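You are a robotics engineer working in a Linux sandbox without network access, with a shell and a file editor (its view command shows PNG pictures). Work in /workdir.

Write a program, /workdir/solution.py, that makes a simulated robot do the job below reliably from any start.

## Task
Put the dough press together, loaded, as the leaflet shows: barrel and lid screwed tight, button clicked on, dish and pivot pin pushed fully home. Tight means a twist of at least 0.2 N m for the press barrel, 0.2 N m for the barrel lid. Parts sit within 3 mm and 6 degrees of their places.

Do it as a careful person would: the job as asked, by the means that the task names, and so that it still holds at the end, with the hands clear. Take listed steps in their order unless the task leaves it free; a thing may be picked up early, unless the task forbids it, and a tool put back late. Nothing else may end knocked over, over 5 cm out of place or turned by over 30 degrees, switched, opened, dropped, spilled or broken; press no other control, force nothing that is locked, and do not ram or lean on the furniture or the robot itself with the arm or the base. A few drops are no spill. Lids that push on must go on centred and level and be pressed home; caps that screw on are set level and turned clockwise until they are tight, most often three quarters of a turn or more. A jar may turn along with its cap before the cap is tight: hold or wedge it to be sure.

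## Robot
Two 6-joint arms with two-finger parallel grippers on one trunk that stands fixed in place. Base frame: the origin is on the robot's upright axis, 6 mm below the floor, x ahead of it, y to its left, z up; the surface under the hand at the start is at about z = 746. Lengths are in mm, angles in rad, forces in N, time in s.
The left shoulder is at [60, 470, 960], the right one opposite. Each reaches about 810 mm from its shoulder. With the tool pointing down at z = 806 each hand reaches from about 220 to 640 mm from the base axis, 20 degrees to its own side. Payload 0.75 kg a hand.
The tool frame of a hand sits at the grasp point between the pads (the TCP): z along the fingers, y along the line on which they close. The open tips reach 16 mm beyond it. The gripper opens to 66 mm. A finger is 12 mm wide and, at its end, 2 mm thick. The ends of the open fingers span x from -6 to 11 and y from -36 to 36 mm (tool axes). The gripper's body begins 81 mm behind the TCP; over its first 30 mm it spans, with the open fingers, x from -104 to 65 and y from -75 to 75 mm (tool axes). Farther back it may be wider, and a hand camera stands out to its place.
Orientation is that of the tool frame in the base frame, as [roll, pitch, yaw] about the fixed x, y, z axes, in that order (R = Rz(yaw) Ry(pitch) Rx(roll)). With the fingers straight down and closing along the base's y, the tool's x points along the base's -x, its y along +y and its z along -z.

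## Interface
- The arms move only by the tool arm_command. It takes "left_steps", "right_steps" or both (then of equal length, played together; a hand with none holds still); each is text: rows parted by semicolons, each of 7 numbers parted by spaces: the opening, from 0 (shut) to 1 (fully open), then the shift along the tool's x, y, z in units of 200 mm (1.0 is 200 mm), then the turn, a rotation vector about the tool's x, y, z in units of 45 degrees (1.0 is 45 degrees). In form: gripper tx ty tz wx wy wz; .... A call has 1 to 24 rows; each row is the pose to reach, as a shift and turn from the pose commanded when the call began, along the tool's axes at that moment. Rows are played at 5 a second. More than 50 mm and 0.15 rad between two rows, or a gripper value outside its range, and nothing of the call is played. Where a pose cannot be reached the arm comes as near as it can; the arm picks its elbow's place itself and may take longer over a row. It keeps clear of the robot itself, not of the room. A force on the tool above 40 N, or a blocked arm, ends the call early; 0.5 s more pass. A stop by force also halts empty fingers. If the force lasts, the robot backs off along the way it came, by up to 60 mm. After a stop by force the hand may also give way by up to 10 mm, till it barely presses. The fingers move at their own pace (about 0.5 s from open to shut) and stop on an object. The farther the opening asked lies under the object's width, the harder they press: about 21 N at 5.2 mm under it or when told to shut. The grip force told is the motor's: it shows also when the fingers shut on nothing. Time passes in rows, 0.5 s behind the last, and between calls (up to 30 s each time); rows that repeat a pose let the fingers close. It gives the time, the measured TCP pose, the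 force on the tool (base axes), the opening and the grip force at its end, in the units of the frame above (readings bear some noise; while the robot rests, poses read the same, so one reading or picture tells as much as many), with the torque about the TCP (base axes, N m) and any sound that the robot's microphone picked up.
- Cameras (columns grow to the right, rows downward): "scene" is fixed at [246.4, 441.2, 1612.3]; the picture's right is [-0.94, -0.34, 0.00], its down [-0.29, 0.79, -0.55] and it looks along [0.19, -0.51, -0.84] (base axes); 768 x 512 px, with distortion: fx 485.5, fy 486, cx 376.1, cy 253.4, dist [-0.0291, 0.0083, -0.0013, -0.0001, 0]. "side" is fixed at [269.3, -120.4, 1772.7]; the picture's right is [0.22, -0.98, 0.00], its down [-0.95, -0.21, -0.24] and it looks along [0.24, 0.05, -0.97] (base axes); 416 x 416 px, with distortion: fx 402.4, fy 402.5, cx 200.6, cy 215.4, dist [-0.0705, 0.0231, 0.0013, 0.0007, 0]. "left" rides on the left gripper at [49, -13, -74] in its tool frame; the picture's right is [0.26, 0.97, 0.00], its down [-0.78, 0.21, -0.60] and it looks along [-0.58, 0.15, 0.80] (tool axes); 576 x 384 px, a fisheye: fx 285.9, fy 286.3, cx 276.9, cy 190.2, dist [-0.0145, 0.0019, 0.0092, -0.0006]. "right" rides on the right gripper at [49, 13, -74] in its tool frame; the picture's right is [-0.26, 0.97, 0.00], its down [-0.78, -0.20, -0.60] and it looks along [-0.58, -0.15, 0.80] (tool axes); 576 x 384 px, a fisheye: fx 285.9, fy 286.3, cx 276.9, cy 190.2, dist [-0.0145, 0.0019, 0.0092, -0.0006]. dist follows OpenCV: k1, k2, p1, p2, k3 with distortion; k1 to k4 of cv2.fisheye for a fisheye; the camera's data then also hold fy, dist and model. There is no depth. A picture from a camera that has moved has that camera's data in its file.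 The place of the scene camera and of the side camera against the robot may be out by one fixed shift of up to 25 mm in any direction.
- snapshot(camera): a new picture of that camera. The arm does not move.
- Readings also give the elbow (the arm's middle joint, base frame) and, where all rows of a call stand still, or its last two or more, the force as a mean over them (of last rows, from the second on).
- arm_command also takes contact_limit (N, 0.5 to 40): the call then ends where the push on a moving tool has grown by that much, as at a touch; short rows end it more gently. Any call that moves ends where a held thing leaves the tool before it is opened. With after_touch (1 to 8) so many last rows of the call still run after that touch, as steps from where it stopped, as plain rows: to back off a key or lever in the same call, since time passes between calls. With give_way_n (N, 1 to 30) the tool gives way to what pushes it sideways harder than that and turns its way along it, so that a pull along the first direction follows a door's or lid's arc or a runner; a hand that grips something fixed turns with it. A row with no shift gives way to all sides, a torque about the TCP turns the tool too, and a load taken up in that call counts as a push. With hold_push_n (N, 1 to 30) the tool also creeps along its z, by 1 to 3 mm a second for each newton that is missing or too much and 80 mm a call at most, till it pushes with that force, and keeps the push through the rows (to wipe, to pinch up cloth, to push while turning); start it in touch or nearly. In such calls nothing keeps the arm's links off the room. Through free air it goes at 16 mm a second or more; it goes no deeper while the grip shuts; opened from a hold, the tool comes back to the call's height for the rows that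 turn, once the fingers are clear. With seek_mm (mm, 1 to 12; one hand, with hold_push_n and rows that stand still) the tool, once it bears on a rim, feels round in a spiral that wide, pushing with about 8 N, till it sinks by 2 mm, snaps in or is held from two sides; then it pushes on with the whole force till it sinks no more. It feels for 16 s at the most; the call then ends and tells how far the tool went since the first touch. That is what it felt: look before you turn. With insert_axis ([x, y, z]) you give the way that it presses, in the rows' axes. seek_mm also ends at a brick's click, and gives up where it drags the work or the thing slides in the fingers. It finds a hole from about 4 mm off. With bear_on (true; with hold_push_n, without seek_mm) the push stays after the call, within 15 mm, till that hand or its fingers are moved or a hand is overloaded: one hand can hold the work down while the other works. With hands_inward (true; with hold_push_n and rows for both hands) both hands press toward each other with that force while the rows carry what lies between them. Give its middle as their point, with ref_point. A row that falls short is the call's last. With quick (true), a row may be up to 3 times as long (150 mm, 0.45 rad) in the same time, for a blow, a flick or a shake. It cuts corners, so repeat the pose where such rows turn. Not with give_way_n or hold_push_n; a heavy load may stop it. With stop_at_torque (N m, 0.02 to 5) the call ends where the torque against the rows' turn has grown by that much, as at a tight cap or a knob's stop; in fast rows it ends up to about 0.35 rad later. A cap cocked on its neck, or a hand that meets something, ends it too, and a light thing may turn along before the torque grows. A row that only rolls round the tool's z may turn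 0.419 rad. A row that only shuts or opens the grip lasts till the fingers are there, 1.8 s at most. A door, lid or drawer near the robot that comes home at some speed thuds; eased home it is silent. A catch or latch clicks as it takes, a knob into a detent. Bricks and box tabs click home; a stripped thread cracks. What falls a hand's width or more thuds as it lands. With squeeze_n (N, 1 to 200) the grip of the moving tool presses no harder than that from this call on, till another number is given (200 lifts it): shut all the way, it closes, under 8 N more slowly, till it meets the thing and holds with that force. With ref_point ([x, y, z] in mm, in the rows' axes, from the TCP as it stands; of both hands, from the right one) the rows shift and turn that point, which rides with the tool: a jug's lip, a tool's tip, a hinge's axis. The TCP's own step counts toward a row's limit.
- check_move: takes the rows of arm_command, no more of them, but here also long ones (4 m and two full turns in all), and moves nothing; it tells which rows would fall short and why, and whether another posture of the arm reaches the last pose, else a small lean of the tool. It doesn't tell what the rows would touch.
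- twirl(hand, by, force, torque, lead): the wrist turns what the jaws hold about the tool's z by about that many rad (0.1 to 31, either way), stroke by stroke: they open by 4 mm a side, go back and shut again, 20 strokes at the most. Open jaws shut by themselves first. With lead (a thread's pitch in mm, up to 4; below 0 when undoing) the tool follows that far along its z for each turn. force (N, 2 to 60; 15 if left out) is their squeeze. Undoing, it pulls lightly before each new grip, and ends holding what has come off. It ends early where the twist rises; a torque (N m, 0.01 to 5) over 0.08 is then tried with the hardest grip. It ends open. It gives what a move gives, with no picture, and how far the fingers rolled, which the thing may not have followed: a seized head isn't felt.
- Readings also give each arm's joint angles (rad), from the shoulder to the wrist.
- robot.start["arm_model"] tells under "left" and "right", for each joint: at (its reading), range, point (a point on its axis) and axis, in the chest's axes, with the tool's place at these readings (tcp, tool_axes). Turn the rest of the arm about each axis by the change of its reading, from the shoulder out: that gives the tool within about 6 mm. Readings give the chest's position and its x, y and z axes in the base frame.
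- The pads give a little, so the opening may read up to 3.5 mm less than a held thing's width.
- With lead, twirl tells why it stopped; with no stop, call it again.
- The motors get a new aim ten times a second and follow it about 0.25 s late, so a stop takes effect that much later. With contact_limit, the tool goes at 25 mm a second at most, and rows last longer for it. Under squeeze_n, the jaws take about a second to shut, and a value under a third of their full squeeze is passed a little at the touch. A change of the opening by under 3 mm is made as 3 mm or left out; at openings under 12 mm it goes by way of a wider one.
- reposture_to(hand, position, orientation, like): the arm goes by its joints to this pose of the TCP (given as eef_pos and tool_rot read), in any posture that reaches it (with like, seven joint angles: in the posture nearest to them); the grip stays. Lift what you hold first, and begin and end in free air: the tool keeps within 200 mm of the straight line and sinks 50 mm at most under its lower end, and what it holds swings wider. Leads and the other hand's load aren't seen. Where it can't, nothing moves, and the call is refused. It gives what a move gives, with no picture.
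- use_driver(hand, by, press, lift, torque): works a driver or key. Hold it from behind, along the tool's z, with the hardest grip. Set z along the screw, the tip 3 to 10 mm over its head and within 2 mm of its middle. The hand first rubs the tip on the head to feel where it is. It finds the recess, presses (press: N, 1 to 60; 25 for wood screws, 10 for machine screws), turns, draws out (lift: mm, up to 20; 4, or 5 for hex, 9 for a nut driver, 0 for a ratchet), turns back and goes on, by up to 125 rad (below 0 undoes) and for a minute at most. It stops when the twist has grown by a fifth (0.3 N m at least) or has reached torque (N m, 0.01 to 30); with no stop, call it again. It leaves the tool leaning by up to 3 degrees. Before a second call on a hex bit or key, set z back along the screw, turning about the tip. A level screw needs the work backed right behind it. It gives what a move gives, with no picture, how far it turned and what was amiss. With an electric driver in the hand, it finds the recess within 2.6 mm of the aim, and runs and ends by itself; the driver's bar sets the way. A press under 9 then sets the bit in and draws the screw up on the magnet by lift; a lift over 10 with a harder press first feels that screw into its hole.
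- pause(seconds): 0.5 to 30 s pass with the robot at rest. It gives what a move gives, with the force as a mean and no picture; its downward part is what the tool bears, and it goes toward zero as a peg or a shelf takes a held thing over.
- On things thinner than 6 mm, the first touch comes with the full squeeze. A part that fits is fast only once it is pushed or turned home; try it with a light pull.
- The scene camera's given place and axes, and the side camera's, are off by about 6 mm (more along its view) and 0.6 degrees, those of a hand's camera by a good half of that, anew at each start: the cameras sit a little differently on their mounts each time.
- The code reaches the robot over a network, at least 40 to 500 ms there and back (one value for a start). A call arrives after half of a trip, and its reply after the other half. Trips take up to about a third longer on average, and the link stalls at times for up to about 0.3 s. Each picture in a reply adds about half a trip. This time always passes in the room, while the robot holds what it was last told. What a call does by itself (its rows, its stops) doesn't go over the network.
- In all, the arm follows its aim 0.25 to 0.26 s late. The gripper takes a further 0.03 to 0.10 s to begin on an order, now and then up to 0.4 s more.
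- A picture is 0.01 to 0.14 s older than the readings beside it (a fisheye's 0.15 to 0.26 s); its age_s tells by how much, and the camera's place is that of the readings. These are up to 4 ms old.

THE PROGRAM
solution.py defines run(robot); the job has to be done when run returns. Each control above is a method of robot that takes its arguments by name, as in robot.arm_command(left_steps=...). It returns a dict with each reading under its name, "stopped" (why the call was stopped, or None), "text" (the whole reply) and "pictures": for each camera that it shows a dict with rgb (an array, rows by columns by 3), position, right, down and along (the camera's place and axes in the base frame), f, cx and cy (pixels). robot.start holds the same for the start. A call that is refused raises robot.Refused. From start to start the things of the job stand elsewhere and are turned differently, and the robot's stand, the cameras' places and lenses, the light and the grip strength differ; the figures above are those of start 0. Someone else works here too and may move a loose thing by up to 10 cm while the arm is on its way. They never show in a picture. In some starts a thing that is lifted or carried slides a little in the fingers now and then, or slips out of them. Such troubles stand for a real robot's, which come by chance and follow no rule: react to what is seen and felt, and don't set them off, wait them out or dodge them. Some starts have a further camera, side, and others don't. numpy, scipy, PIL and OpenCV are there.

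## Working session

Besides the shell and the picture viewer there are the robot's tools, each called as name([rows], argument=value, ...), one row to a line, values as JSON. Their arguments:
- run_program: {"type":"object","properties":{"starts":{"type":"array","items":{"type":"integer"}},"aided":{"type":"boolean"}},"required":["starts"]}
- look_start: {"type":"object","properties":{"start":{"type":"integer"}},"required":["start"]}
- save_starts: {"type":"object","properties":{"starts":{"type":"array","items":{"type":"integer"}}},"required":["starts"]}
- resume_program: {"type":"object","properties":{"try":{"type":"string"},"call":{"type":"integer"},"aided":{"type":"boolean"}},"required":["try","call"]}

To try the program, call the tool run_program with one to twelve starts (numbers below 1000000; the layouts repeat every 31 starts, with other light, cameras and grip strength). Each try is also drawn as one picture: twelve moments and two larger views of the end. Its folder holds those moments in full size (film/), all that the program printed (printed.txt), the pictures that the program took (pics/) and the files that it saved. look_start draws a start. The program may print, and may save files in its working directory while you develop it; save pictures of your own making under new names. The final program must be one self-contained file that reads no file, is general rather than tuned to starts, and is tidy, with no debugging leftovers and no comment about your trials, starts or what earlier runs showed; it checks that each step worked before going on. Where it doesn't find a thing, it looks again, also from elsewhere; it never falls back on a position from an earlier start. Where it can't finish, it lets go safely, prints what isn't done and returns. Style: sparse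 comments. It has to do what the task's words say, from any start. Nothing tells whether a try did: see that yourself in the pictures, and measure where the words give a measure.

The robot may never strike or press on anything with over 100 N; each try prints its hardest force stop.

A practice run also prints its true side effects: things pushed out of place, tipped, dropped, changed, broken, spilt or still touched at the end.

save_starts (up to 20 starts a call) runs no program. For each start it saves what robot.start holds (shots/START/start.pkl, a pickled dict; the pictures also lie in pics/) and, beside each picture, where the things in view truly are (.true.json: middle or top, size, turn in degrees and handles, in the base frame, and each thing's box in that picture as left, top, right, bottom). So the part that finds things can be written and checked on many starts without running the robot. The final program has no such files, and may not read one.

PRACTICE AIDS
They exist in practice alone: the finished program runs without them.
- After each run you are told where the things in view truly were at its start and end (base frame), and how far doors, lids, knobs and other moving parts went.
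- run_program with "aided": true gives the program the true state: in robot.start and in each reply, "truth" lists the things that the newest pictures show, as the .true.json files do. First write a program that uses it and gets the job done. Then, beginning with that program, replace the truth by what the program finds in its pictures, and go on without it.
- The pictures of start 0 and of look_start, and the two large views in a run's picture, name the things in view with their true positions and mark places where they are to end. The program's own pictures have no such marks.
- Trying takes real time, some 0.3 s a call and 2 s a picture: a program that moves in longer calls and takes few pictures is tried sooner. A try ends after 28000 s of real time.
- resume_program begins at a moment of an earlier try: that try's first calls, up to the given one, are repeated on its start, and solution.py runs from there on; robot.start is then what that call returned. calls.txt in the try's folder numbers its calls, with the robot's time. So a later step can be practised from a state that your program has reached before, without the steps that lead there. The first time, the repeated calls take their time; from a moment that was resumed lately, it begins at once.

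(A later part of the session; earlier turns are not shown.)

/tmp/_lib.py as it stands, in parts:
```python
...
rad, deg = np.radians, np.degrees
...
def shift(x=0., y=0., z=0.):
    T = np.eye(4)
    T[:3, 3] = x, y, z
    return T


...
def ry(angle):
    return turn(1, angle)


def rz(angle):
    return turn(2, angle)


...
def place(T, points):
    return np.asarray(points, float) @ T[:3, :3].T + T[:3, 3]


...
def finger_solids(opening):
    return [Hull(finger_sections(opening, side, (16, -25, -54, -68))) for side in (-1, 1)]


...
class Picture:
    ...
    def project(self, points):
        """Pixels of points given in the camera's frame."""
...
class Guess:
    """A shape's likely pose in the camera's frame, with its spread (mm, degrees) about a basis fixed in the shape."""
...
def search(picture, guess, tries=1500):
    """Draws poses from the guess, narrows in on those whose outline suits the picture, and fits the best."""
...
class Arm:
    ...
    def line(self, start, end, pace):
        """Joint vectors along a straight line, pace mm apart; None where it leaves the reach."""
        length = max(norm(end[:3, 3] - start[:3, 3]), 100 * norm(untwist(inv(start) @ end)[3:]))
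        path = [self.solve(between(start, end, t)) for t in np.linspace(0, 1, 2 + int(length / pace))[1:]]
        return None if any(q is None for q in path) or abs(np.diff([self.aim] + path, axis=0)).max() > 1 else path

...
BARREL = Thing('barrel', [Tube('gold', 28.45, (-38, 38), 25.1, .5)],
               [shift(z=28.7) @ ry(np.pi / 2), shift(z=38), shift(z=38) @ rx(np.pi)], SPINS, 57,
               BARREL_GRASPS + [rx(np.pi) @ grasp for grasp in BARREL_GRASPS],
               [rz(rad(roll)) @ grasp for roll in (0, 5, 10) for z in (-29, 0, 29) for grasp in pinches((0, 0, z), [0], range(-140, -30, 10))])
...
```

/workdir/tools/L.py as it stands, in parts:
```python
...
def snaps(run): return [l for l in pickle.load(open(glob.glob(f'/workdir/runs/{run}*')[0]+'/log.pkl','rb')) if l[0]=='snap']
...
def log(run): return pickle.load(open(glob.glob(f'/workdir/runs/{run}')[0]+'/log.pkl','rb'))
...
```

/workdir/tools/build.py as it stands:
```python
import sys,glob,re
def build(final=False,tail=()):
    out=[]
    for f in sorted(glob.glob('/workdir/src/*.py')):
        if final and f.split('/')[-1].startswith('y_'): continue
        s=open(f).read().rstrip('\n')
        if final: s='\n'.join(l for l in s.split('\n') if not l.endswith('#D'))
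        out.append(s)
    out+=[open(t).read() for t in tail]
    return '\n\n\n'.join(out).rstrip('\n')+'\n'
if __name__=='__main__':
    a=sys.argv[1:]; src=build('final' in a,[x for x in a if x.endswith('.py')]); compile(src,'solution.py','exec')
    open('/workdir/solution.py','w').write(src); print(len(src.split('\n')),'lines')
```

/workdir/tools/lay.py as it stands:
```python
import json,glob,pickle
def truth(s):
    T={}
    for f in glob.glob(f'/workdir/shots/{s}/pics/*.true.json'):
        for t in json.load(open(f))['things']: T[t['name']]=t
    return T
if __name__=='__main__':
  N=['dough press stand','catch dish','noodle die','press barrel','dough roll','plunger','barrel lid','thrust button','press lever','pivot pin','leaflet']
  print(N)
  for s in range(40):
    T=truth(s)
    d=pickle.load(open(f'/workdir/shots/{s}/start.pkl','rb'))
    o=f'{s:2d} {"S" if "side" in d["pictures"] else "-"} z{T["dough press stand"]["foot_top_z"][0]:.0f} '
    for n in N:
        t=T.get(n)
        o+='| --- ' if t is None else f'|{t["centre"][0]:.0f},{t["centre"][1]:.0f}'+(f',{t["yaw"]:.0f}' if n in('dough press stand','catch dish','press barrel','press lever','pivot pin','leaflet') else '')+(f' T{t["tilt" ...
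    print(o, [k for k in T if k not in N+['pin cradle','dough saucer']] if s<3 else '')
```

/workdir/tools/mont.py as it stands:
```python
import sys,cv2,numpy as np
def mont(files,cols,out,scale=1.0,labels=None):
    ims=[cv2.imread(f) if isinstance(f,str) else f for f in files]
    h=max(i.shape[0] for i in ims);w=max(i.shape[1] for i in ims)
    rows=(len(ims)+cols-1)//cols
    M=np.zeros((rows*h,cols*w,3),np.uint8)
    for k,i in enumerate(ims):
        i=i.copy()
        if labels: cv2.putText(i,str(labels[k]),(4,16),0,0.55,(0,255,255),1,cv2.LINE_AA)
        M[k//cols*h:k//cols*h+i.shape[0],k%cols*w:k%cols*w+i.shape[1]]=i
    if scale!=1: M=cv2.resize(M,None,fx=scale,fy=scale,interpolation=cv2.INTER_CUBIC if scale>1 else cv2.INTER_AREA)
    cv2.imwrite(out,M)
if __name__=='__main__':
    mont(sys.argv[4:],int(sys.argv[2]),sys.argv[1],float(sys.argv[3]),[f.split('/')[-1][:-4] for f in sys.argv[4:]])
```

View /workdir/v/m.png

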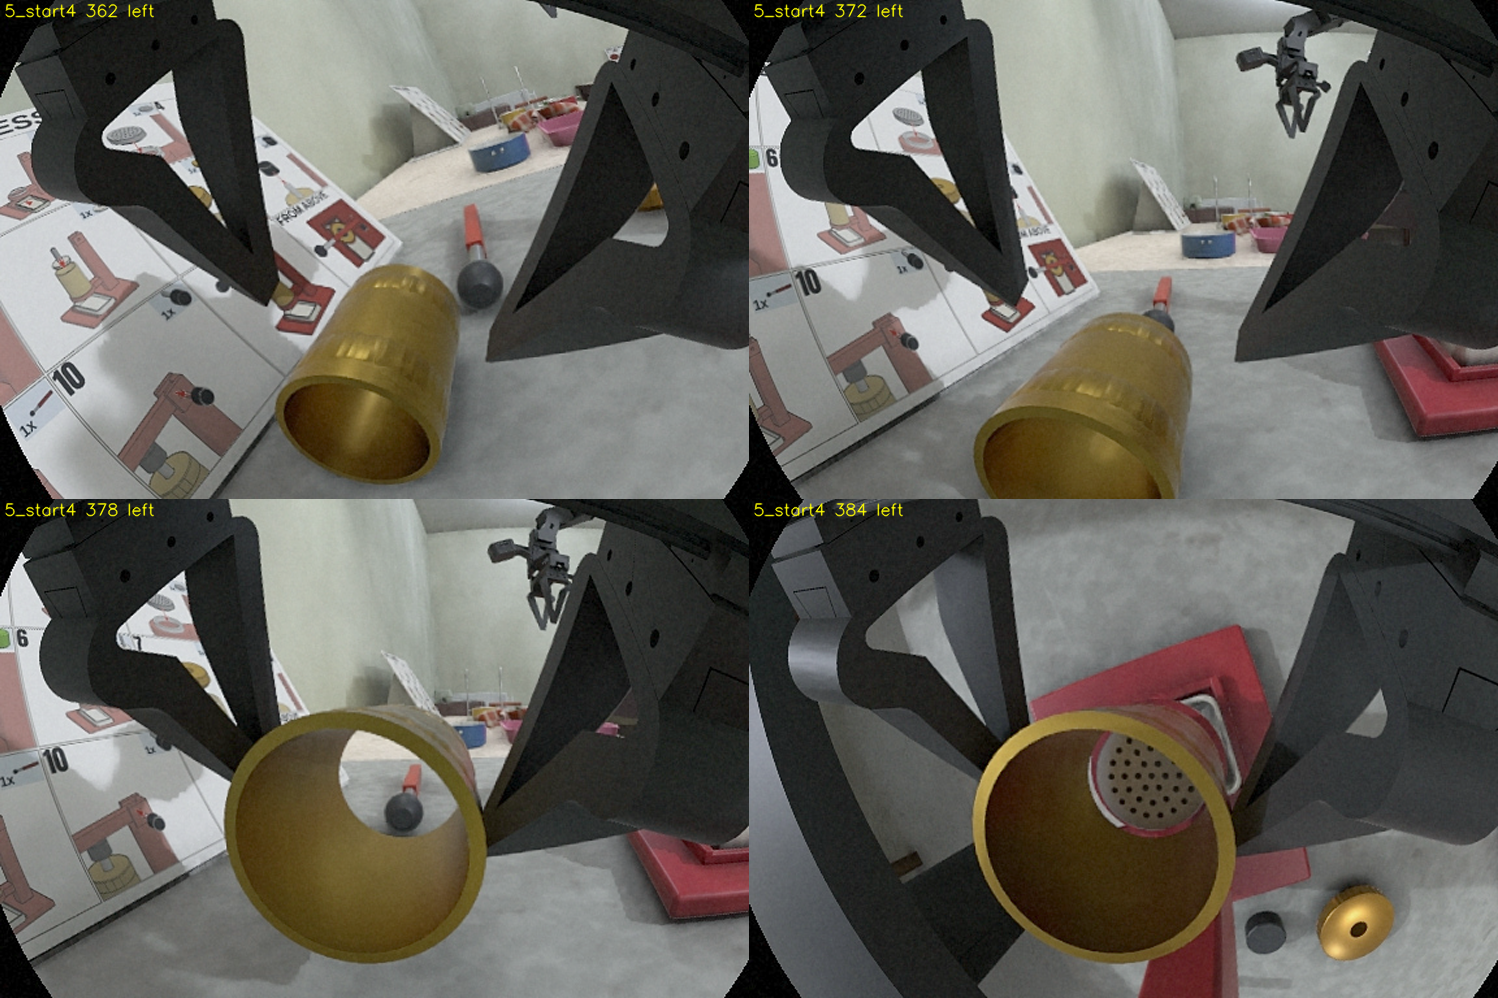

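```bash
cd /workdir && cat > dev/unwrap.py <<'E'
exec(open('/workdir/tools/L.py').read())
def P(l):
    d=dict(l[3]); 
    if isinstance(d['rgb'],bytes): d['rgb']=cv2.imdecode(np.frombuffer(d['rgb'],np.uint8),1)
    return Picture(d)
ims=[];labs=[]
for run in sys.argv[1:]:
    got=[]
    for l in snaps(run+'/'):
        t=l[9].get('press barrel')
        if not t or t['tilt']!=90 or t['centre'][2]<500: continue
        T=shift(*t['centre'])@rz(rad(t['yaw']))@ry(np.pi/2)
        d=norm(l[7][:3,3]-T[:3,3]); p=P(l)
        if d>330: continue
        g=Guess(BARREL.shape,inv(l[7])@T,(5,5,5,2,2,.1),blockers=[(finger_solids(l[5]),inv(l[6]))])
        f=search(p,g)
        if f.score>.7 and f.outline.share>.85: got.append((d,l,p,f))
    for d,l,p,f in sorted(got,key=first)[:2]:
        eye=inv(f.pose)[:3,3]; a0=np.arctan2(eye[1],eye[0])
        z,a=np.mgrid[42:-42:-.2,-1.2:1.2:.01]; X=np.stack([28.45*np.cos(a+a0),28.45*np.sin(a+a0),z],-1)
        im=cv2.remap(p.data['rgb'],p.project(place(f.pose,X)).astype(np.float32),None,cv2.INTER_CUBIC)[:,:,::-1]
        im=(255*(im/255.)**.7).astype(np.uint8).copy()
        for zz in (-38,-30,-20,-10,0,10,20,30,38): cv2.line(im,(0,int((42-zz)*5)),(10,int((42-zz)*5)),(255,0,0),1)
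        ims.append(im); labs.append(f'{run[4:]} {l[2]} {d:.0f}')
mont(ims,6,'/workdir/v/m.png',1.,labs)
E
python3 dev/unwrap.py 025_start4 025_start5 025_start6 025_start1 025_start10 025_start3
```

```text
Traceback (most recent call last):
  File "/workdir/dev/unwrap.py", line 9, in <module>
    for l in snaps(run+'/'):
             ~~~~~^^^^^^^^^
  File "<string>", line 8, in snaps
FileNotFoundError: [Errno 2] No such file or directory: '/workdir/runs/025_start4/film/log.pkl'
```

View /workdir/v/m.png

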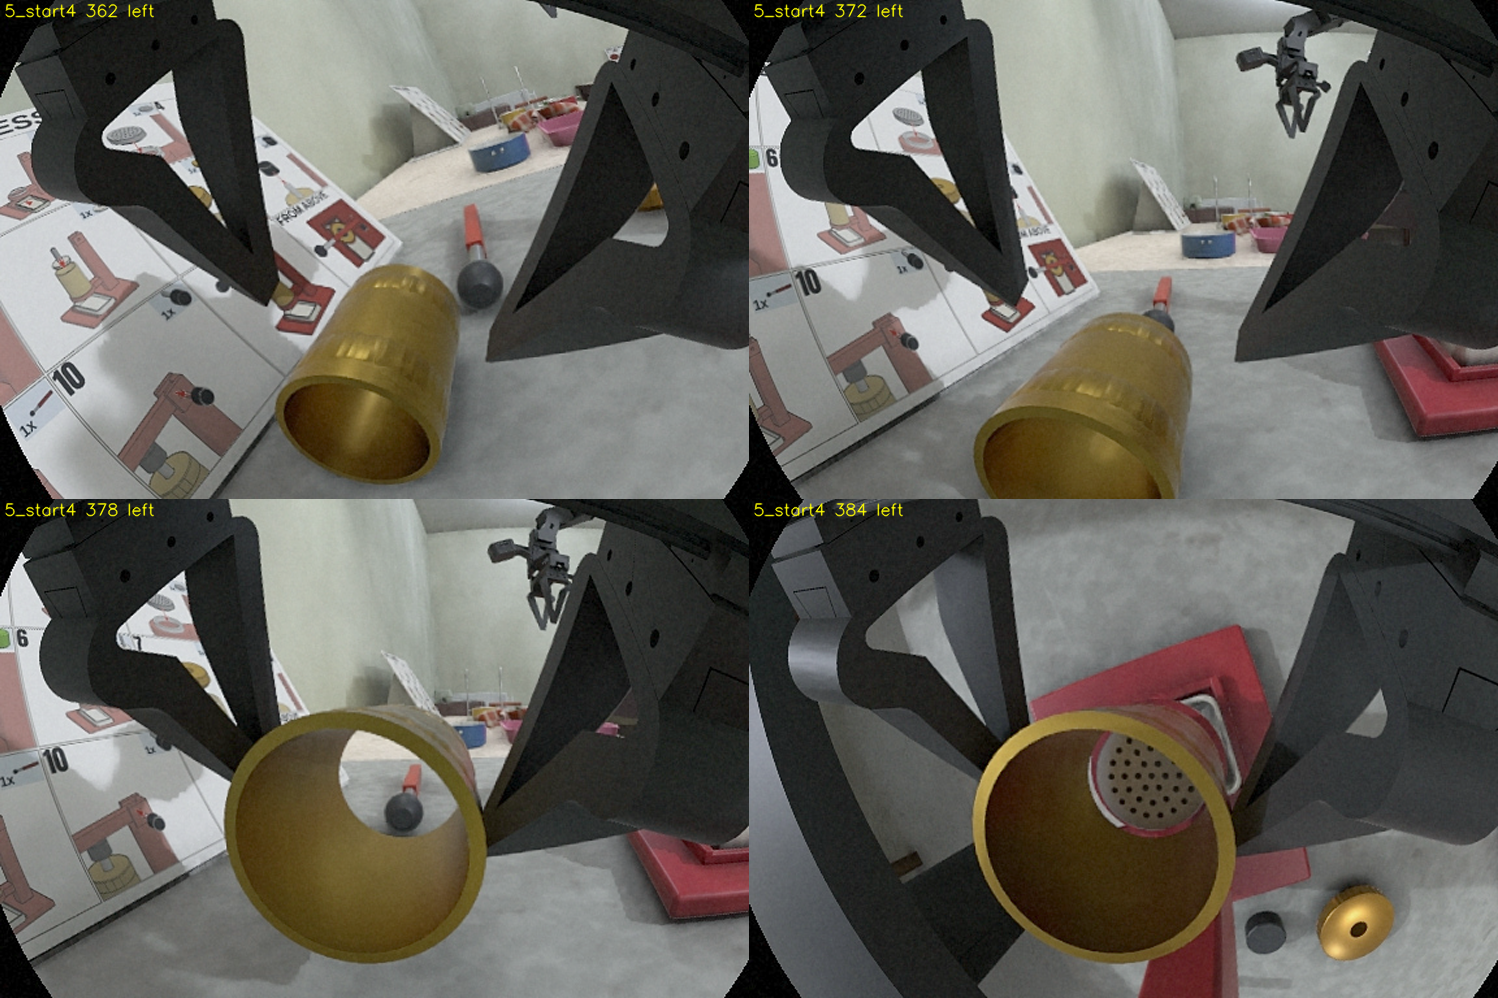

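```bash
cd /workdir && cat >> tools/L.py <<'E'
def P(l):
    d=dict(l[3])
    if isinstance(d['rgb'],bytes): d['rgb']=cv2.imdecode(np.frombuffer(d['rgb'],np.uint8),1)
    return Picture(d)
def shots(run): return [l for l in log(run) if l[0]=='snap']
E
sed -i "s/snaps(run+'\/')/shots(run)/; /^def P/,/return Picture/d" dev/unwrap.py && python3 dev/unwrap.py 025_start4 025_start5 025_start6 025_start1 025_start10 025_start3 && echo ok
```

```text
ok
```

View /workdir/v/m.png

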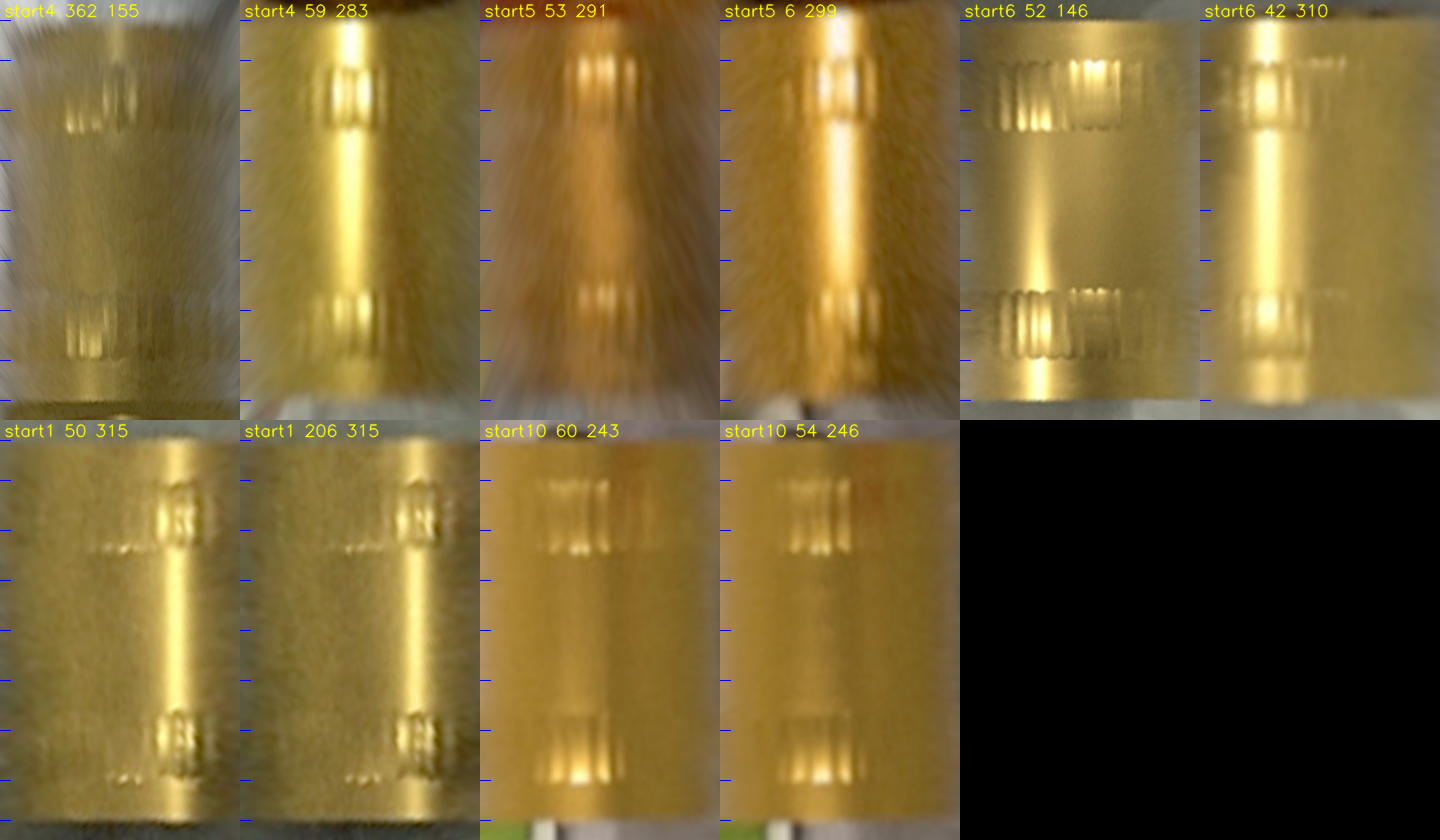

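```bash
cd /workdir && cat > solution.py <<'E'
import numpy as np
from scipy.spatial.transform import Rotation
def run(robot):
    R = Rotation.from_euler('xyz', robot.start['left_tool_rot']).as_matrix()
    for i in range(9):
        s = robot.snapshot(camera='left')
        print([(t['name'][-6:], t['centre'], t['tilt']) for t in s['truth'] if t['name'] in ('press barrel', 'noodle die')])
        d = R.T @ [0, 0, 10] / 200
        r = robot.arm_command(left_steps='0 %f %f %f 0 0 0' % tuple(d))
        print(r['t'], r['left_eef_pos'], r['left_gripper_width'], r['stopped'])
        if r['stopped']: break
    s = robot.snapshot(camera='left')
    print([(t['name'][-6:], t['centre'], t['tilt']) for t in s['truth'] if t['name'] in ('press barrel', 'noodle die')])
E
```

```text
(no output)
```

resume_program(try="025_start4", call=438, aided=true)

```text
start 4: the program ran to its end; ended at 816 s after 19 calls; force stops 0; side effects: press barrel is still touched; picture: runs/026_start4/film.png
truly, at the start (base frame, mm): dough press stand middle [474.0, 119.0, 835.0], turned -156.0 degrees; catch dish middle [423.0, 331.0, 740.0], turned 158.0 degrees; noodle die middle [318.0, 210.0, 739.0], turned 140.0 degrees; dough roll middle [557.0, 281.0, 757.0], turned -96.0 degrees; plunger middle [332.0, -106.0, 760.0], turned 17.0 degrees; press lever middle [610.0, -126.0, 743.0], turned -89.0 degrees; pivot pin middle [327.0, -196.0, 746.0], turned -101.0 degrees; press barrel middle [648.0, 35.0, 761.0], turned -93.0 degrees; barrel lid middle [464.0, -76.0, 741.0], turned 65.0 degrees; thrust button middle [377.0, -46.0, 740.0], turned 82.0 degrees; pin cradle middle [324.0, -197.0, 740.0], turned -100.0 degrees; dough saucer middle [557.0, 281.0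, 738.0], turned -96.0 degrees
truly, at the end (base frame, mm): dough press stand middle [396.0, 36.0, 835.0], turned -102.0 degrees; catch dish middle [384.0, 60.0, 755.0], turned 78.0 degrees; noodle die middle [406.0, 56.0, 804.0], turned -87.0 degrees; dough roll middle [557.0, 281.0, 757.0], turned -96.0 degrees; plunger middle [332.0, -106.0, 760.0], turned 17.0 degrees; press lever middle [610.0, -126.0, 743.0], turned -89.0 degrees; pivot pin middle [327.0, -196.0, 746.0], turned -101.0 degrees; press barrel middle [408.0, 54.0, 856.0], turned 55.0 degrees; barrel lid middle [460.0, -122.0, 741.0], turned 64.0 degrees; thrust button middle [401.0, -91.0, 740.0], turned 37.0 degrees; pink tray middle [339.0, -550.0, 747.0], turned -96.0 degrees; blue tiffin tin middle [547.0, -478.0, 753.0], turned -6.0 degrees; dough saucer middle [557.0, 281.0, 738.0], turned -96.0 degrees; pin cradle middle [324.0, -197.0, 740.0], turned -100.0 degrees; tiffin lid middle [529.0, -637.0, 746.0], turned -96.0 degrees; leaflet middle [814.0, -10.0, 864.0], turned -99.0 degrees
[('le die', [411.0, 52.0, 804.0], 0), ('barrel', [411.0, 52.0, 832.0], 180)]
803.8 [421.9, 56.5, 859.8] 57.4 None
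[('le die', [411.0, 52.0, 804.0], 0), ('barrel', [411.0, 52.0, 832.0], 180)]
805.1 [421.9, 56.6, 860.1] 57.4 None
[('le die', [411.0, 52.0, 804.0], 0), ('barrel', [411.0, 52.0, 832.0], 180)]
806.5 [420.5, 58.3, 861.2] 57.4 None
[('le die', [408.0, 54.0, 804.0], 0), ('barrel', [409.0, 54.0, 833.0], 179)]
807.8 [418.7, 60.0, 866.0] 57.4 None
[('le die', [406.0, 56.0, 804.0], 0), ('barrel', [407.0, 56.0, 838.0], 178)]
809.1 [417.6, 60.9, 877.0] 57.4 None
[('le die', [405.0, 57.0, 804.0], 0), ('barrel', [406.0, 57.0, 848.0], 177)]
811.8 [419.2, 60.2, 893.5] 56.2 None
[('le die', [406.0, 57.0, 804.0], 0), ('barrel', [406.0, 55.0, 834.0], 178)]
813.1 [419.7, 59.9, 898.0] 56.2 None
[('le die', [406.0, 57.0, 804.0], 0), ('barrel', [406.0, 55.0, 838.0], 178)]
814.5 [420.5, 59.6, 906.8] 56.2 None
[('le die', [406.0, 56.0, 804.0], 0), ('barrel', [407.0, 54.0, 847.0], 177)]
815.8 [420.9, 59.1, 916.2] 56.2 None
[('le die', [406.0, 56.0, 804.0], 0), ('barrel', [408.0, 54.0, 856.0], 177)]
```

```bash
cd /workdir; for s in 1 3 5 6 10; do echo "--- $s"; grep -E -A1 "SEEN" runs/025_start$s/out.txt | grep -v "^--" | cut -c1-150 | head -8; grep -E "TROUBLE" runs/025_start$s/out.txt | cut -c1-170 | head -4; done
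```

```text
--- 1
169 SEEN dish [ 1.06 -2.58  2.1 ] [-0.11 -0.17  0.13] 0.87
169 TRUE dish [  1.  -21.7  24. ] yaw 0 tilt 0 [15. 32.]
237 SEEN dish [-0.16 14.63  0.35] [-0.18  0.08  0.84] 0.61
237 TRUE dish [ 1.4 -3.7 28. ] yaw 0 tilt 5 [15. 41.]
169 TROUBLE Trouble('the dish is not in its place') slide_dish_in>unfit
266 TROUBLE Trouble('the die is not in its place') seat_die>offset_seen>unfit
329 TROUBLE Trouble('the die is not in its place') seat_die>offset_seen>unfit
394 TROUBLE Trouble('the die is not in its place') seat_die>offset_seen>unfit
--- 3
133 SEEN dish [  1.41 -13.     2.07] [-0.14  0.05  0.07] 0.90
133 TRUE dish [  1.2 -32.4  24. ] yaw 0 tilt 0 [15. 32.]
197 SEEN dish [ 0.02 -2.65  2.28] [0.14 0.11 0.4 ] 0.93
197 TRUE dish [  0.1 -21.4  24. ] yaw 0 tilt 0 [15. 32.]
261 SEEN dish [ 1.49 -2.5   2.19] [0.13 0.15 0.11] 0.91
261 TRUE dish [  1.3 -20.7  24. ] yaw 0 tilt 0 [15. 32.]
133 TROUBLE Trouble('the dish is not in its place') slide_dish_in>unfit
197 TROUBLE Trouble('the dish is not in its place') slide_dish_in>unfit
288 TROUBLE Trouble('the die is not in its place') seat_die>offset_seen>unfit
353 TROUBLE Trouble('the die is not in its place') seat_die>offset_seen>unfit
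--- 5
221 SEEN dish [-0.12 -2.52  2.29] [ 0.14 -0.1  -0.19] 0.91
221 TRUE dish [  0.9 -21.2  23. ] yaw 0 tilt 0 [15. 32.]
221 TROUBLE Trouble('the dish is not in its place') slide_dish_in>unfit
270 TROUBLE Stopped('the right arm stopped: stopped in row 5 (right hand): the force on the tool passed its limit at 40 N (the readings are from after the stop); the comm
272 TROUBLE Blocked('no free way for the right arm') back_off>set_down>travel>route
273 TROUBLE Blocked('no free way for the right arm') back_off>set_down>travel>route
--- 6
154 SEEN dish [-1.24 -2.85  2.11] [ 0.05 -0.11 -0.61] 0.84
154 TRUE dish [ -1. -22.  23.] yaw 0 tilt 0 [15. 32.]
154 TROUBLE Trouble('the dish is not in its place') slide_dish_in>unfit
201 TROUBLE Stopped('the right arm stopped: stopped in row 5 (right hand): the force on the tool passed its limit at 40 N (the readings are from after the stop); the comm
203 TROUBLE Blocked('no free way for the right arm') back_off>set_down>travel>route
204 TROUBLE Blocked('no free way for the right arm') back_off>set_down>travel>route
--- 10
123 SEEN dish [ 0.   -2.69  2.08] [ 0.02 -0.16  0.52] 0.83
123 TRUE dish [  0.1 -21.5  24. ] yaw 1 tilt 0 [15. 32.]
249 SEEN dish [ -1.88 -14.59   2.13] [-0.06 -0.34  0.25] 0.87
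249 TRUE dish [ -1.6 -34.   24. ] yaw 0 tilt 0 [15. 32.]
316 SEEN dish [-2.01 -2.52  2.  ] [-0.15 -0.14  0.34] 0.82
316 TRUE dish [ -1.1 -20.8  24. ] yaw 0 tilt 0 [15. 32.]
123 TROUBLE Trouble('the dish is not in its place') slide_dish_in>unfit
172 TROUBLE Stopped('the right arm stopped: stopped in row 4 (right hand): the force on the tool passed its limit at 40 N (the readings are from after the stop); the comm
249 TROUBLE Trouble('the dish is not in its place') slide_dish_in>unfit
316 TROUBLE Trouble('the dish is not in its place') slide_dish_in>unfit
```

```bash
cd /workdir && for s in 1 3 4 5 6 10; do echo "--- $s"; grep -E -A1 "EXPECTED|PLAN" runs/025_start$s/out.txt | grep -E "EXPECTED|PLAN|TRUE" | cut -c1-190; done
```

```text
--- 1
50 PLAN 4.79 7 ('shove', 522, 69, -91, 'lever') ('tow', 410, 75, -63)
79 EXPECTED [521.82  68.64] -90.69
79 TRUE stand [500.41  95.04 734.  ] -76.00 tilt 0
81 PLAN 2.28 2 ('tow', 410, 75, -52)
93 EXPECTED [410.  75.] -51.71
93 TRUE stand [416.19  82.3  734.  ] -55.00 tilt 0
95 PLAN 0.00 1
--- 3
50 PLAN 3.04 2 ('tow', 390, 75, -89, 'plunger', 'button')
92 EXPECTED [390.  75.] -89.00
92 TRUE stand [399.32  81.85 748.  ] -96.00 tilt 0
94 PLAN 0.00 1
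--- 4
50 PLAN 4.35 2 ('shove', 409, 65, -101, 'lid', 'button')
93 EXPECTED [408.91  65.36] -100.92
93 TRUE stand [404.01  56.25 732.  ] -106.00 tilt 0
95 PLAN 0.00 1
--- 5
50 PLAN 7.29 4 ('shove', 364, 58, 49, 'button') ('shove', 394, -10, -6, 'barrel') ('shove', 423, 53, -41)
76 EXPECTED [363.87  58.31] 49.21
76 TRUE stand [407.07  34.2  744.  ] 77.00 tilt 0
78 PLAN 9.02 7 ('shove', 380, 48, 58, 'button') ('shove', 421, -15, 3, 'plunger') ('shove', 467, 81, -52) ('tow', 390, 75, -36)
102 EXPECTED [380.17  47.71] 58.41
102 TRUE stand [375.42  51.01 744.  ] 60.00 tilt 0
104 PLAN 6.54 6 ('shove', 425, -13, 5, 'plunger') ('shove', 468, 85, -50) ('tow', 390, 75, -34)
146 EXPECTED [424.75 -13.48] 5.01
146 TRUE stand [408.1  -10.38 744.  ] 6.00 tilt 0
148 PLAN 3.79 4 ('shove', 456, 86, -49) ('tow', 390, 75, -35)
162 EXPECTED [456.29  86.4 ] -49.13
162 TRUE stand [454.97  86.66 744.  ] -46.00 tilt 0
164 PLAN 1.92 2 ('tow', 410, 75, -35)
175 EXPECTED [410.  75.] -35.27
175 TRUE stand [416.66  83.05 744.  ] -39.00 tilt 0
177 PLAN 0.00 1
--- 6
50 PLAN 3.69 2 ('tow', 390, 45, -47, 'barrel', 'die')
91 EXPECTED [390.  45.] -46.80
91 TRUE stand [392.74  45.27 741.  ] -36.00 tilt 0
93 PLAN 0.32 1
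--- 10
52 PLAN 2.82 2 ('tow', 370, 45, -69, 'dish')
77 EXPECTED [370.  45.] -68.68
77 TRUE stand [384.6   45.01 748.  ] -74.00 tilt 0
79 PLAN 0.00 1
```

```bash
cd /workdir && awk '$1>=116 && $1<=133' runs/025_start3/out.txt | cut -c1-170; echo;  awk '$1>=125 && $1<=140' runs/025_start4/out.txt | grep -v TRUE| cut -c1-170; python3 - <<'E'
import sys; sys.path.insert(0,'tools')
from lay import truth
for k,v in truth(0).items(): print(k,v['size'])
E
```

```text
116 glide left [279.82 343.23 816.87] miss [ 0.78  0.59 -0.02] [0.21 0.1  0.02] F [ 1.3  0.7 -4.9] [-0.01  0.07  0.03] w 55.20 
117   held dish score 0.62 0.48 n 207 moved [-3.27 -0.02 -0.62] [ 0.28 -0.56  0.42] wide 0.63 0.48 [-3.27 -0.02 -0.61] [ 0.32 -0.56  0.42]
118 travel left [262.13  94.65 822.94] q [-1.09  0.47  1.75  0.04  0.94 -0.93] vias 1 miss [-1.01  1.79 -0.49] w 55.20 
119 glide left [260.18  94.84 788.96] miss [-0.56  0.03 -0.52] [ 0.14 -0.09  0.03] F [ 1.9 -1.1  2.1] [0.16 0.15 0.  ] w 55.20 
120   held dish score 0.71 0.53 n 237 moved [ 0.05 -0.07 -0.07] [-0.09  0.07 -0.11] wide 0.72 0.53 [ 0.05 -0.08 -0.07] [-0.11  0.08 -0.11]
120   fit ['stand'] score 0.73 n 264 moved [-0.43 -0.12  0.87] [-0.11  0.1  -0.09]
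121 glide left [264.85  94.62 789.62] miss [-1.08  0.8  -1.31] [ 0.18 -0.08  0.17] F [-4.3  6.8  0.4] [-0.15 -0.1  -0.05] w 55.20 
122   held dish score 0.73 0.54 n 242 moved [ 0.01 -0.01  0.01] [-0.04  0.01 -0.01] wide 0.73 0.54 [ 0.   -0.03  0.01] [-0.06  0.01 -0.03]
122   fit ['stand'] score 0.72 n 259 moved [-0.64  0.09  1.12] [-0.12  0.07  0.06]
123 glide left [269.55  94.02 789.43] miss [ 0.74  0.68 -0.39] [0.18 0.19 0.01] F [-3.2  6.5  1.2] [0.1  0.02 0.02] w 55.20 
124 glide left [271.54  93.83 789.28] miss [ 0.29  0.1  -0.44] [0.05 0.1  0.02] F [-3.8  6.4  1.3] [0.   0.01 0.02] w 55.20 
124 TRUE dish [  1.2 -89.7  28. ] yaw 0 tilt 0 [19. 36.]
125 glide left [285.47  92.53 784.06] miss [ 0.19 -0.91  0.99] [-0.24 -0.    0.  ] F [-4.6  7.2  1.5] [-0.1  -0.14 -0.02] w 55.20 
126 glide left [316.32  89.52 784.06] miss [-1.87 -0.78  1.01] [-0.37 -0.13 -0.07] F [-6.1  7.9  2.7] [-0.14 -0.08  0.04] w 55.20 
127 glide left [336.23  87.57 784.06] miss [-6.82 -0.89  0.53] [ 0.37  0.68 -0.28] F [-13.7  13.3   5.8] [-0.22 -0.18  0.04] w 55.20 
128 glide left [338.71  87.33 784.06] miss [-8.09 -0.96  0.65] [ 0.32  0.8  -0.35] F [-13.3  13.7   5.4] [-0.21 -0.05  0.04] w 55.20 
128 TRUE dish [  1.2 -32.4  24. ] yaw 0 tilt 0 [15. 32.]
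130 grip left 66.00 66.00 0.00 
131 glide left [330.49  86.22 829.71] miss [-0.76 -0.14  0.47] [-0.14  0.23 -0.22] F [-1.4  0.4 -4.8] [-0.16 -0.15  0.  ] w 66.00 
131 TRUE dish [  1.2 -32.4  24. ] yaw 0 tilt 0 [15. 32.]
132 travel left [326.94  87.77 875.33] q [-1.06  0.39  1.69  0.3   0.91 -0.96] vias 0 miss [0.16 0.05 1.23] w 66.00 
133   fit ['stand'] score 0.74 n 443 moved [ 0.66 -0.84  0.78] [-0.06  0.03 -0.23]
133   fit ['dish'] score 0.90 n 152 moved [-13.1   -0.08   2.08] [0.06 0.14 0.07]
133 SEEN dish [  1.41 -13.     2.07] [-0.14  0.05  0.07] 0.90
133 TRUE dish [  1.2 -32.4  24. ] yaw 0 tilt 0 [15. 32.]
133 TRUE stand [400.32  80.85 748.  ] -96.00 tilt 0
133 TROUBLE Trouble('the dish is not in its place') slide_dish_in>unfit

125 glide left [280.47  92.5  773.66] miss [-0.7   0.65 -1.23] [ 0.25  0.03 -0.17] F [-4.6  6.7  1.6] [-0.06 -0.01  0.04] w 55.10 
126 glide left [293.81  88.38 768.02] miss [-0.2  -0.16  1.36] [-0.14  0.05  0.27] F [-6.1  7.7  2.2] [ 0.08 -0.07  0.06] w 55.10 
127 glide left [323.67  80.04 768.02] miss [1.2  0.08 1.25] [-0.14  0.09  0.41] F [-6.7  8.5  2.6] [-0.04 -0.06  0.01] w 55.10 
128 glide left [342.93  74.66 768.02] miss [0.34 0.38 0.93] [-0.07  0.09  0.39] F [-6.5  8.3  1.4] [-0.11 -0.12  0.  ] w 55.10 
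129 glide left [345.33  73.99 768.01] miss [0.54 0.38 0.91] [-0.03  0.2   0.41] F [-7.2  9.4  3. ] [-0.09 -0.06  0.01] w 55.10 
130 glide left [347.74  73.32 768.01] miss [-1.72  1.    0.93] [0.3  0.45 0.32] F [-7.6  8.5  4.8] [0.09 0.02 0.01] w 55.10 
131 glide left [350.15  72.65 768.01] miss [-4.01  1.58  0.73] [0.38 0.49 0.21] F [-13.5  15.2   6.6] [-0.12 -0.19  0.06] w 55.10 
132 glide left [352.56  71.97 768.01] miss [-4.61  1.08  0.71] [0.43 0.61 0.  ] F [-13.9  16.    7.8] [-0.24 -0.16 -0.01] w 55.10 
133 glide left [354.96  71.3  768.01] miss [-5.92  0.57  0.59] [ 0.4   0.68 -0.04] F [-14.7  15.    7. ] [-0.1  -0.15 -0.06] w 55.10 
134 glide left [357.37  70.63 768.01] miss [-6.41 -0.14  0.57] [ 0.4   0.67 -0.02] F [-15.6  13.6   6.9] [-0.03 -0.17  0.04] w 55.10 
135 glide left [359.78  69.96 768.01] miss [-7.04 -0.71  1.17] [ 0.3   0.74 -0.13] F [-14.9  13.7   7. ] [ 0.06 -0.09 -0.02] w 55.10 
137 grip left 66.00 65.90 0.10 
138 glide left [352.55  70.02 813.66] miss [1.16 0.58 1.69] [-0.3  -0.19  0.02] F [-1.3  2.3 -4. ] [-0.17 -0.1   0.02] w 65.90 
139 travel left [340.6   87.29 851.02] q [-0.98  0.41  1.75  0.11  0.73 -0.5 ] vias 0 miss [-0.58  0.04  0.81] w 65.90 
140   fit ['stand'] score 0.82 n 490 moved [ 5.73 -4.38 -0.19] [-0.2   0.09 -0.2 ]
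140   fit ['dish'] score 0.92 n 132 moved [-2.82 -0.53  1.95] [-0.16  0.23  0.07]
140 SEEN dish [ 1.25 -2.55  1.94] [-0.18 -0.22  0.07] 0.92
140 TROUBLE Trouble('the dish is not in its place') slide_dish_in>unfit
dough press stand [165.0, 140.0, 206.0]
catch dish [56.0, 115.0, 17.0]
noodle die [49.0, 49.0, 14.0]
dough roll [44.0, 43.0, 40.0]
plunger [49.0, 49.0, 57.0]
press lever [191.0, 28.0, 28.0]
pivot pin [20.0, 20.0, 51.0]
press barrel [58.0, 58.0, 76.0]
barrel lid [58.0, 58.0, 19.0]
thrust button [29.0, 29.0, 16.0]
pin cradle [50.0, 60.0, 16.0]
dough saucer [90.0, 90.0, 13.0]
```

```bash
cd /workdir && grep FETCH runs/025_start3/out.txt | head -3; awk '$1>=240 && $1<=249' runs/025_start10/out.txt | cut -c1-170;  grep FETCH runs/025_start10/out.txt; RAW=1 SC=2.4 BOX=130,110,440,384 COLS=2 python3 tools/show.py 025_start3:122,133,197 025_start10:249
```

```text
108 FETCH dish left tilt -0.00 cost 0.20 seat 0.05 0.05
169 FETCH dish left tilt -0.00 cost 0.59 seat 0.05 0.05
233 FETCH dish left tilt -0.00 cost 0.70 seat 0.05 0.05
240 glide right [255.71  -9.87 788.71] miss [1.48 1.59 0.39] [0.55 0.1  0.04] F [-0.6 -0.6  0.7] [-0.09  0.04  0.01] w 55.10 
240 TRUE dish [ -1.7 -87.6  29. ] yaw 0 tilt 1 [20. 38.]
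241 glide right [269.02  -5.51 783.67] miss [-0.1   0.54  0.61] [ 0.38  0.   -0.15] F [-4.9 -9.8  0.7] [ 0.15 -0.02 -0.05] w 55.10 
242 glide right [298.33   4.57 783.67] miss [0.09 0.09 1.17] [ 0.23 -0.02 -0.15] F [ -5.3 -10.    0.9] [ 0.14 -0.05 -0.06] w 55.10 
243 glide right [317.25  11.07 783.67] miss [-6.87  0.87  0.38] [-0.3   0.6  -0.25] F [-13.  -17.3   4.8] [ 0.23 -0.16 -0.17] w 55.10 
244 glide right [319.61  11.88 783.67] miss [-8.43  1.43  0.47] [-0.34  0.7  -0.43] F [-12.4 -16.4   4.9] [ 0.25 -0.09 -0.16] w 55.10 
244 TRUE dish [ -1.3 -33.   24. ] yaw 1 tilt 0 [15. 33.]
246 grip right 66.00 66.10 0.00 
247 glide right [310.35  14.15 829.5 ] miss [ 0.99 -0.48  0.88] [ 0.13 -0.01 -0.09] F [-0.7 -0.7 -5. ] [ 0.17 -0.11  0.01] w 66.10 
247 TRUE dish [ -1.6 -34.   24. ] yaw 0 tilt 0 [15. 32.]
248 travel right [306.69  16.82 877.53] q [ 1.17  0.63  1.27 -0.18  1.06  0.93] vias 0 miss [-1.04 -0.88  0.41] w 66.10 
249   fit ['stand'] score 0.79 n 444 moved [ 3.09  1.01 -0.11] [-0.09 -0.07 -1.03]
249   fit ['dish'] score 0.87 n 151 moved [-14.45  -2.75   2.12] [-0.35 -0.05  0.25]
249 SEEN dish [ -1.88 -14.59   2.13] [-0.06 -0.34  0.25] 0.87
249 TRUE dish [ -1.6 -34.   24. ] yaw 0 tilt 0 [15. 32.]
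249 TRUE stand [380.8   35.94 748.  ] -72.00 tilt 0
249 TROUBLE Trouble('the dish is not in its place') slide_dish_in>unfit
93 FETCH dish left tilt -0.00 cost 0.18 seat 0.07 0.05
162 FETCH dish right tilt -0.00 cost 0.99 seat 0.05 0.05
224 FETCH dish right tilt -0.00 cost 0.31 seat 0.04 0.04
286 FETCH dish right tilt -0.00 cost 0.55 seat 0.04 0.04
353 FETCH dish right tilt -0.00 cost 0.68 seat 0.04 0.04
```

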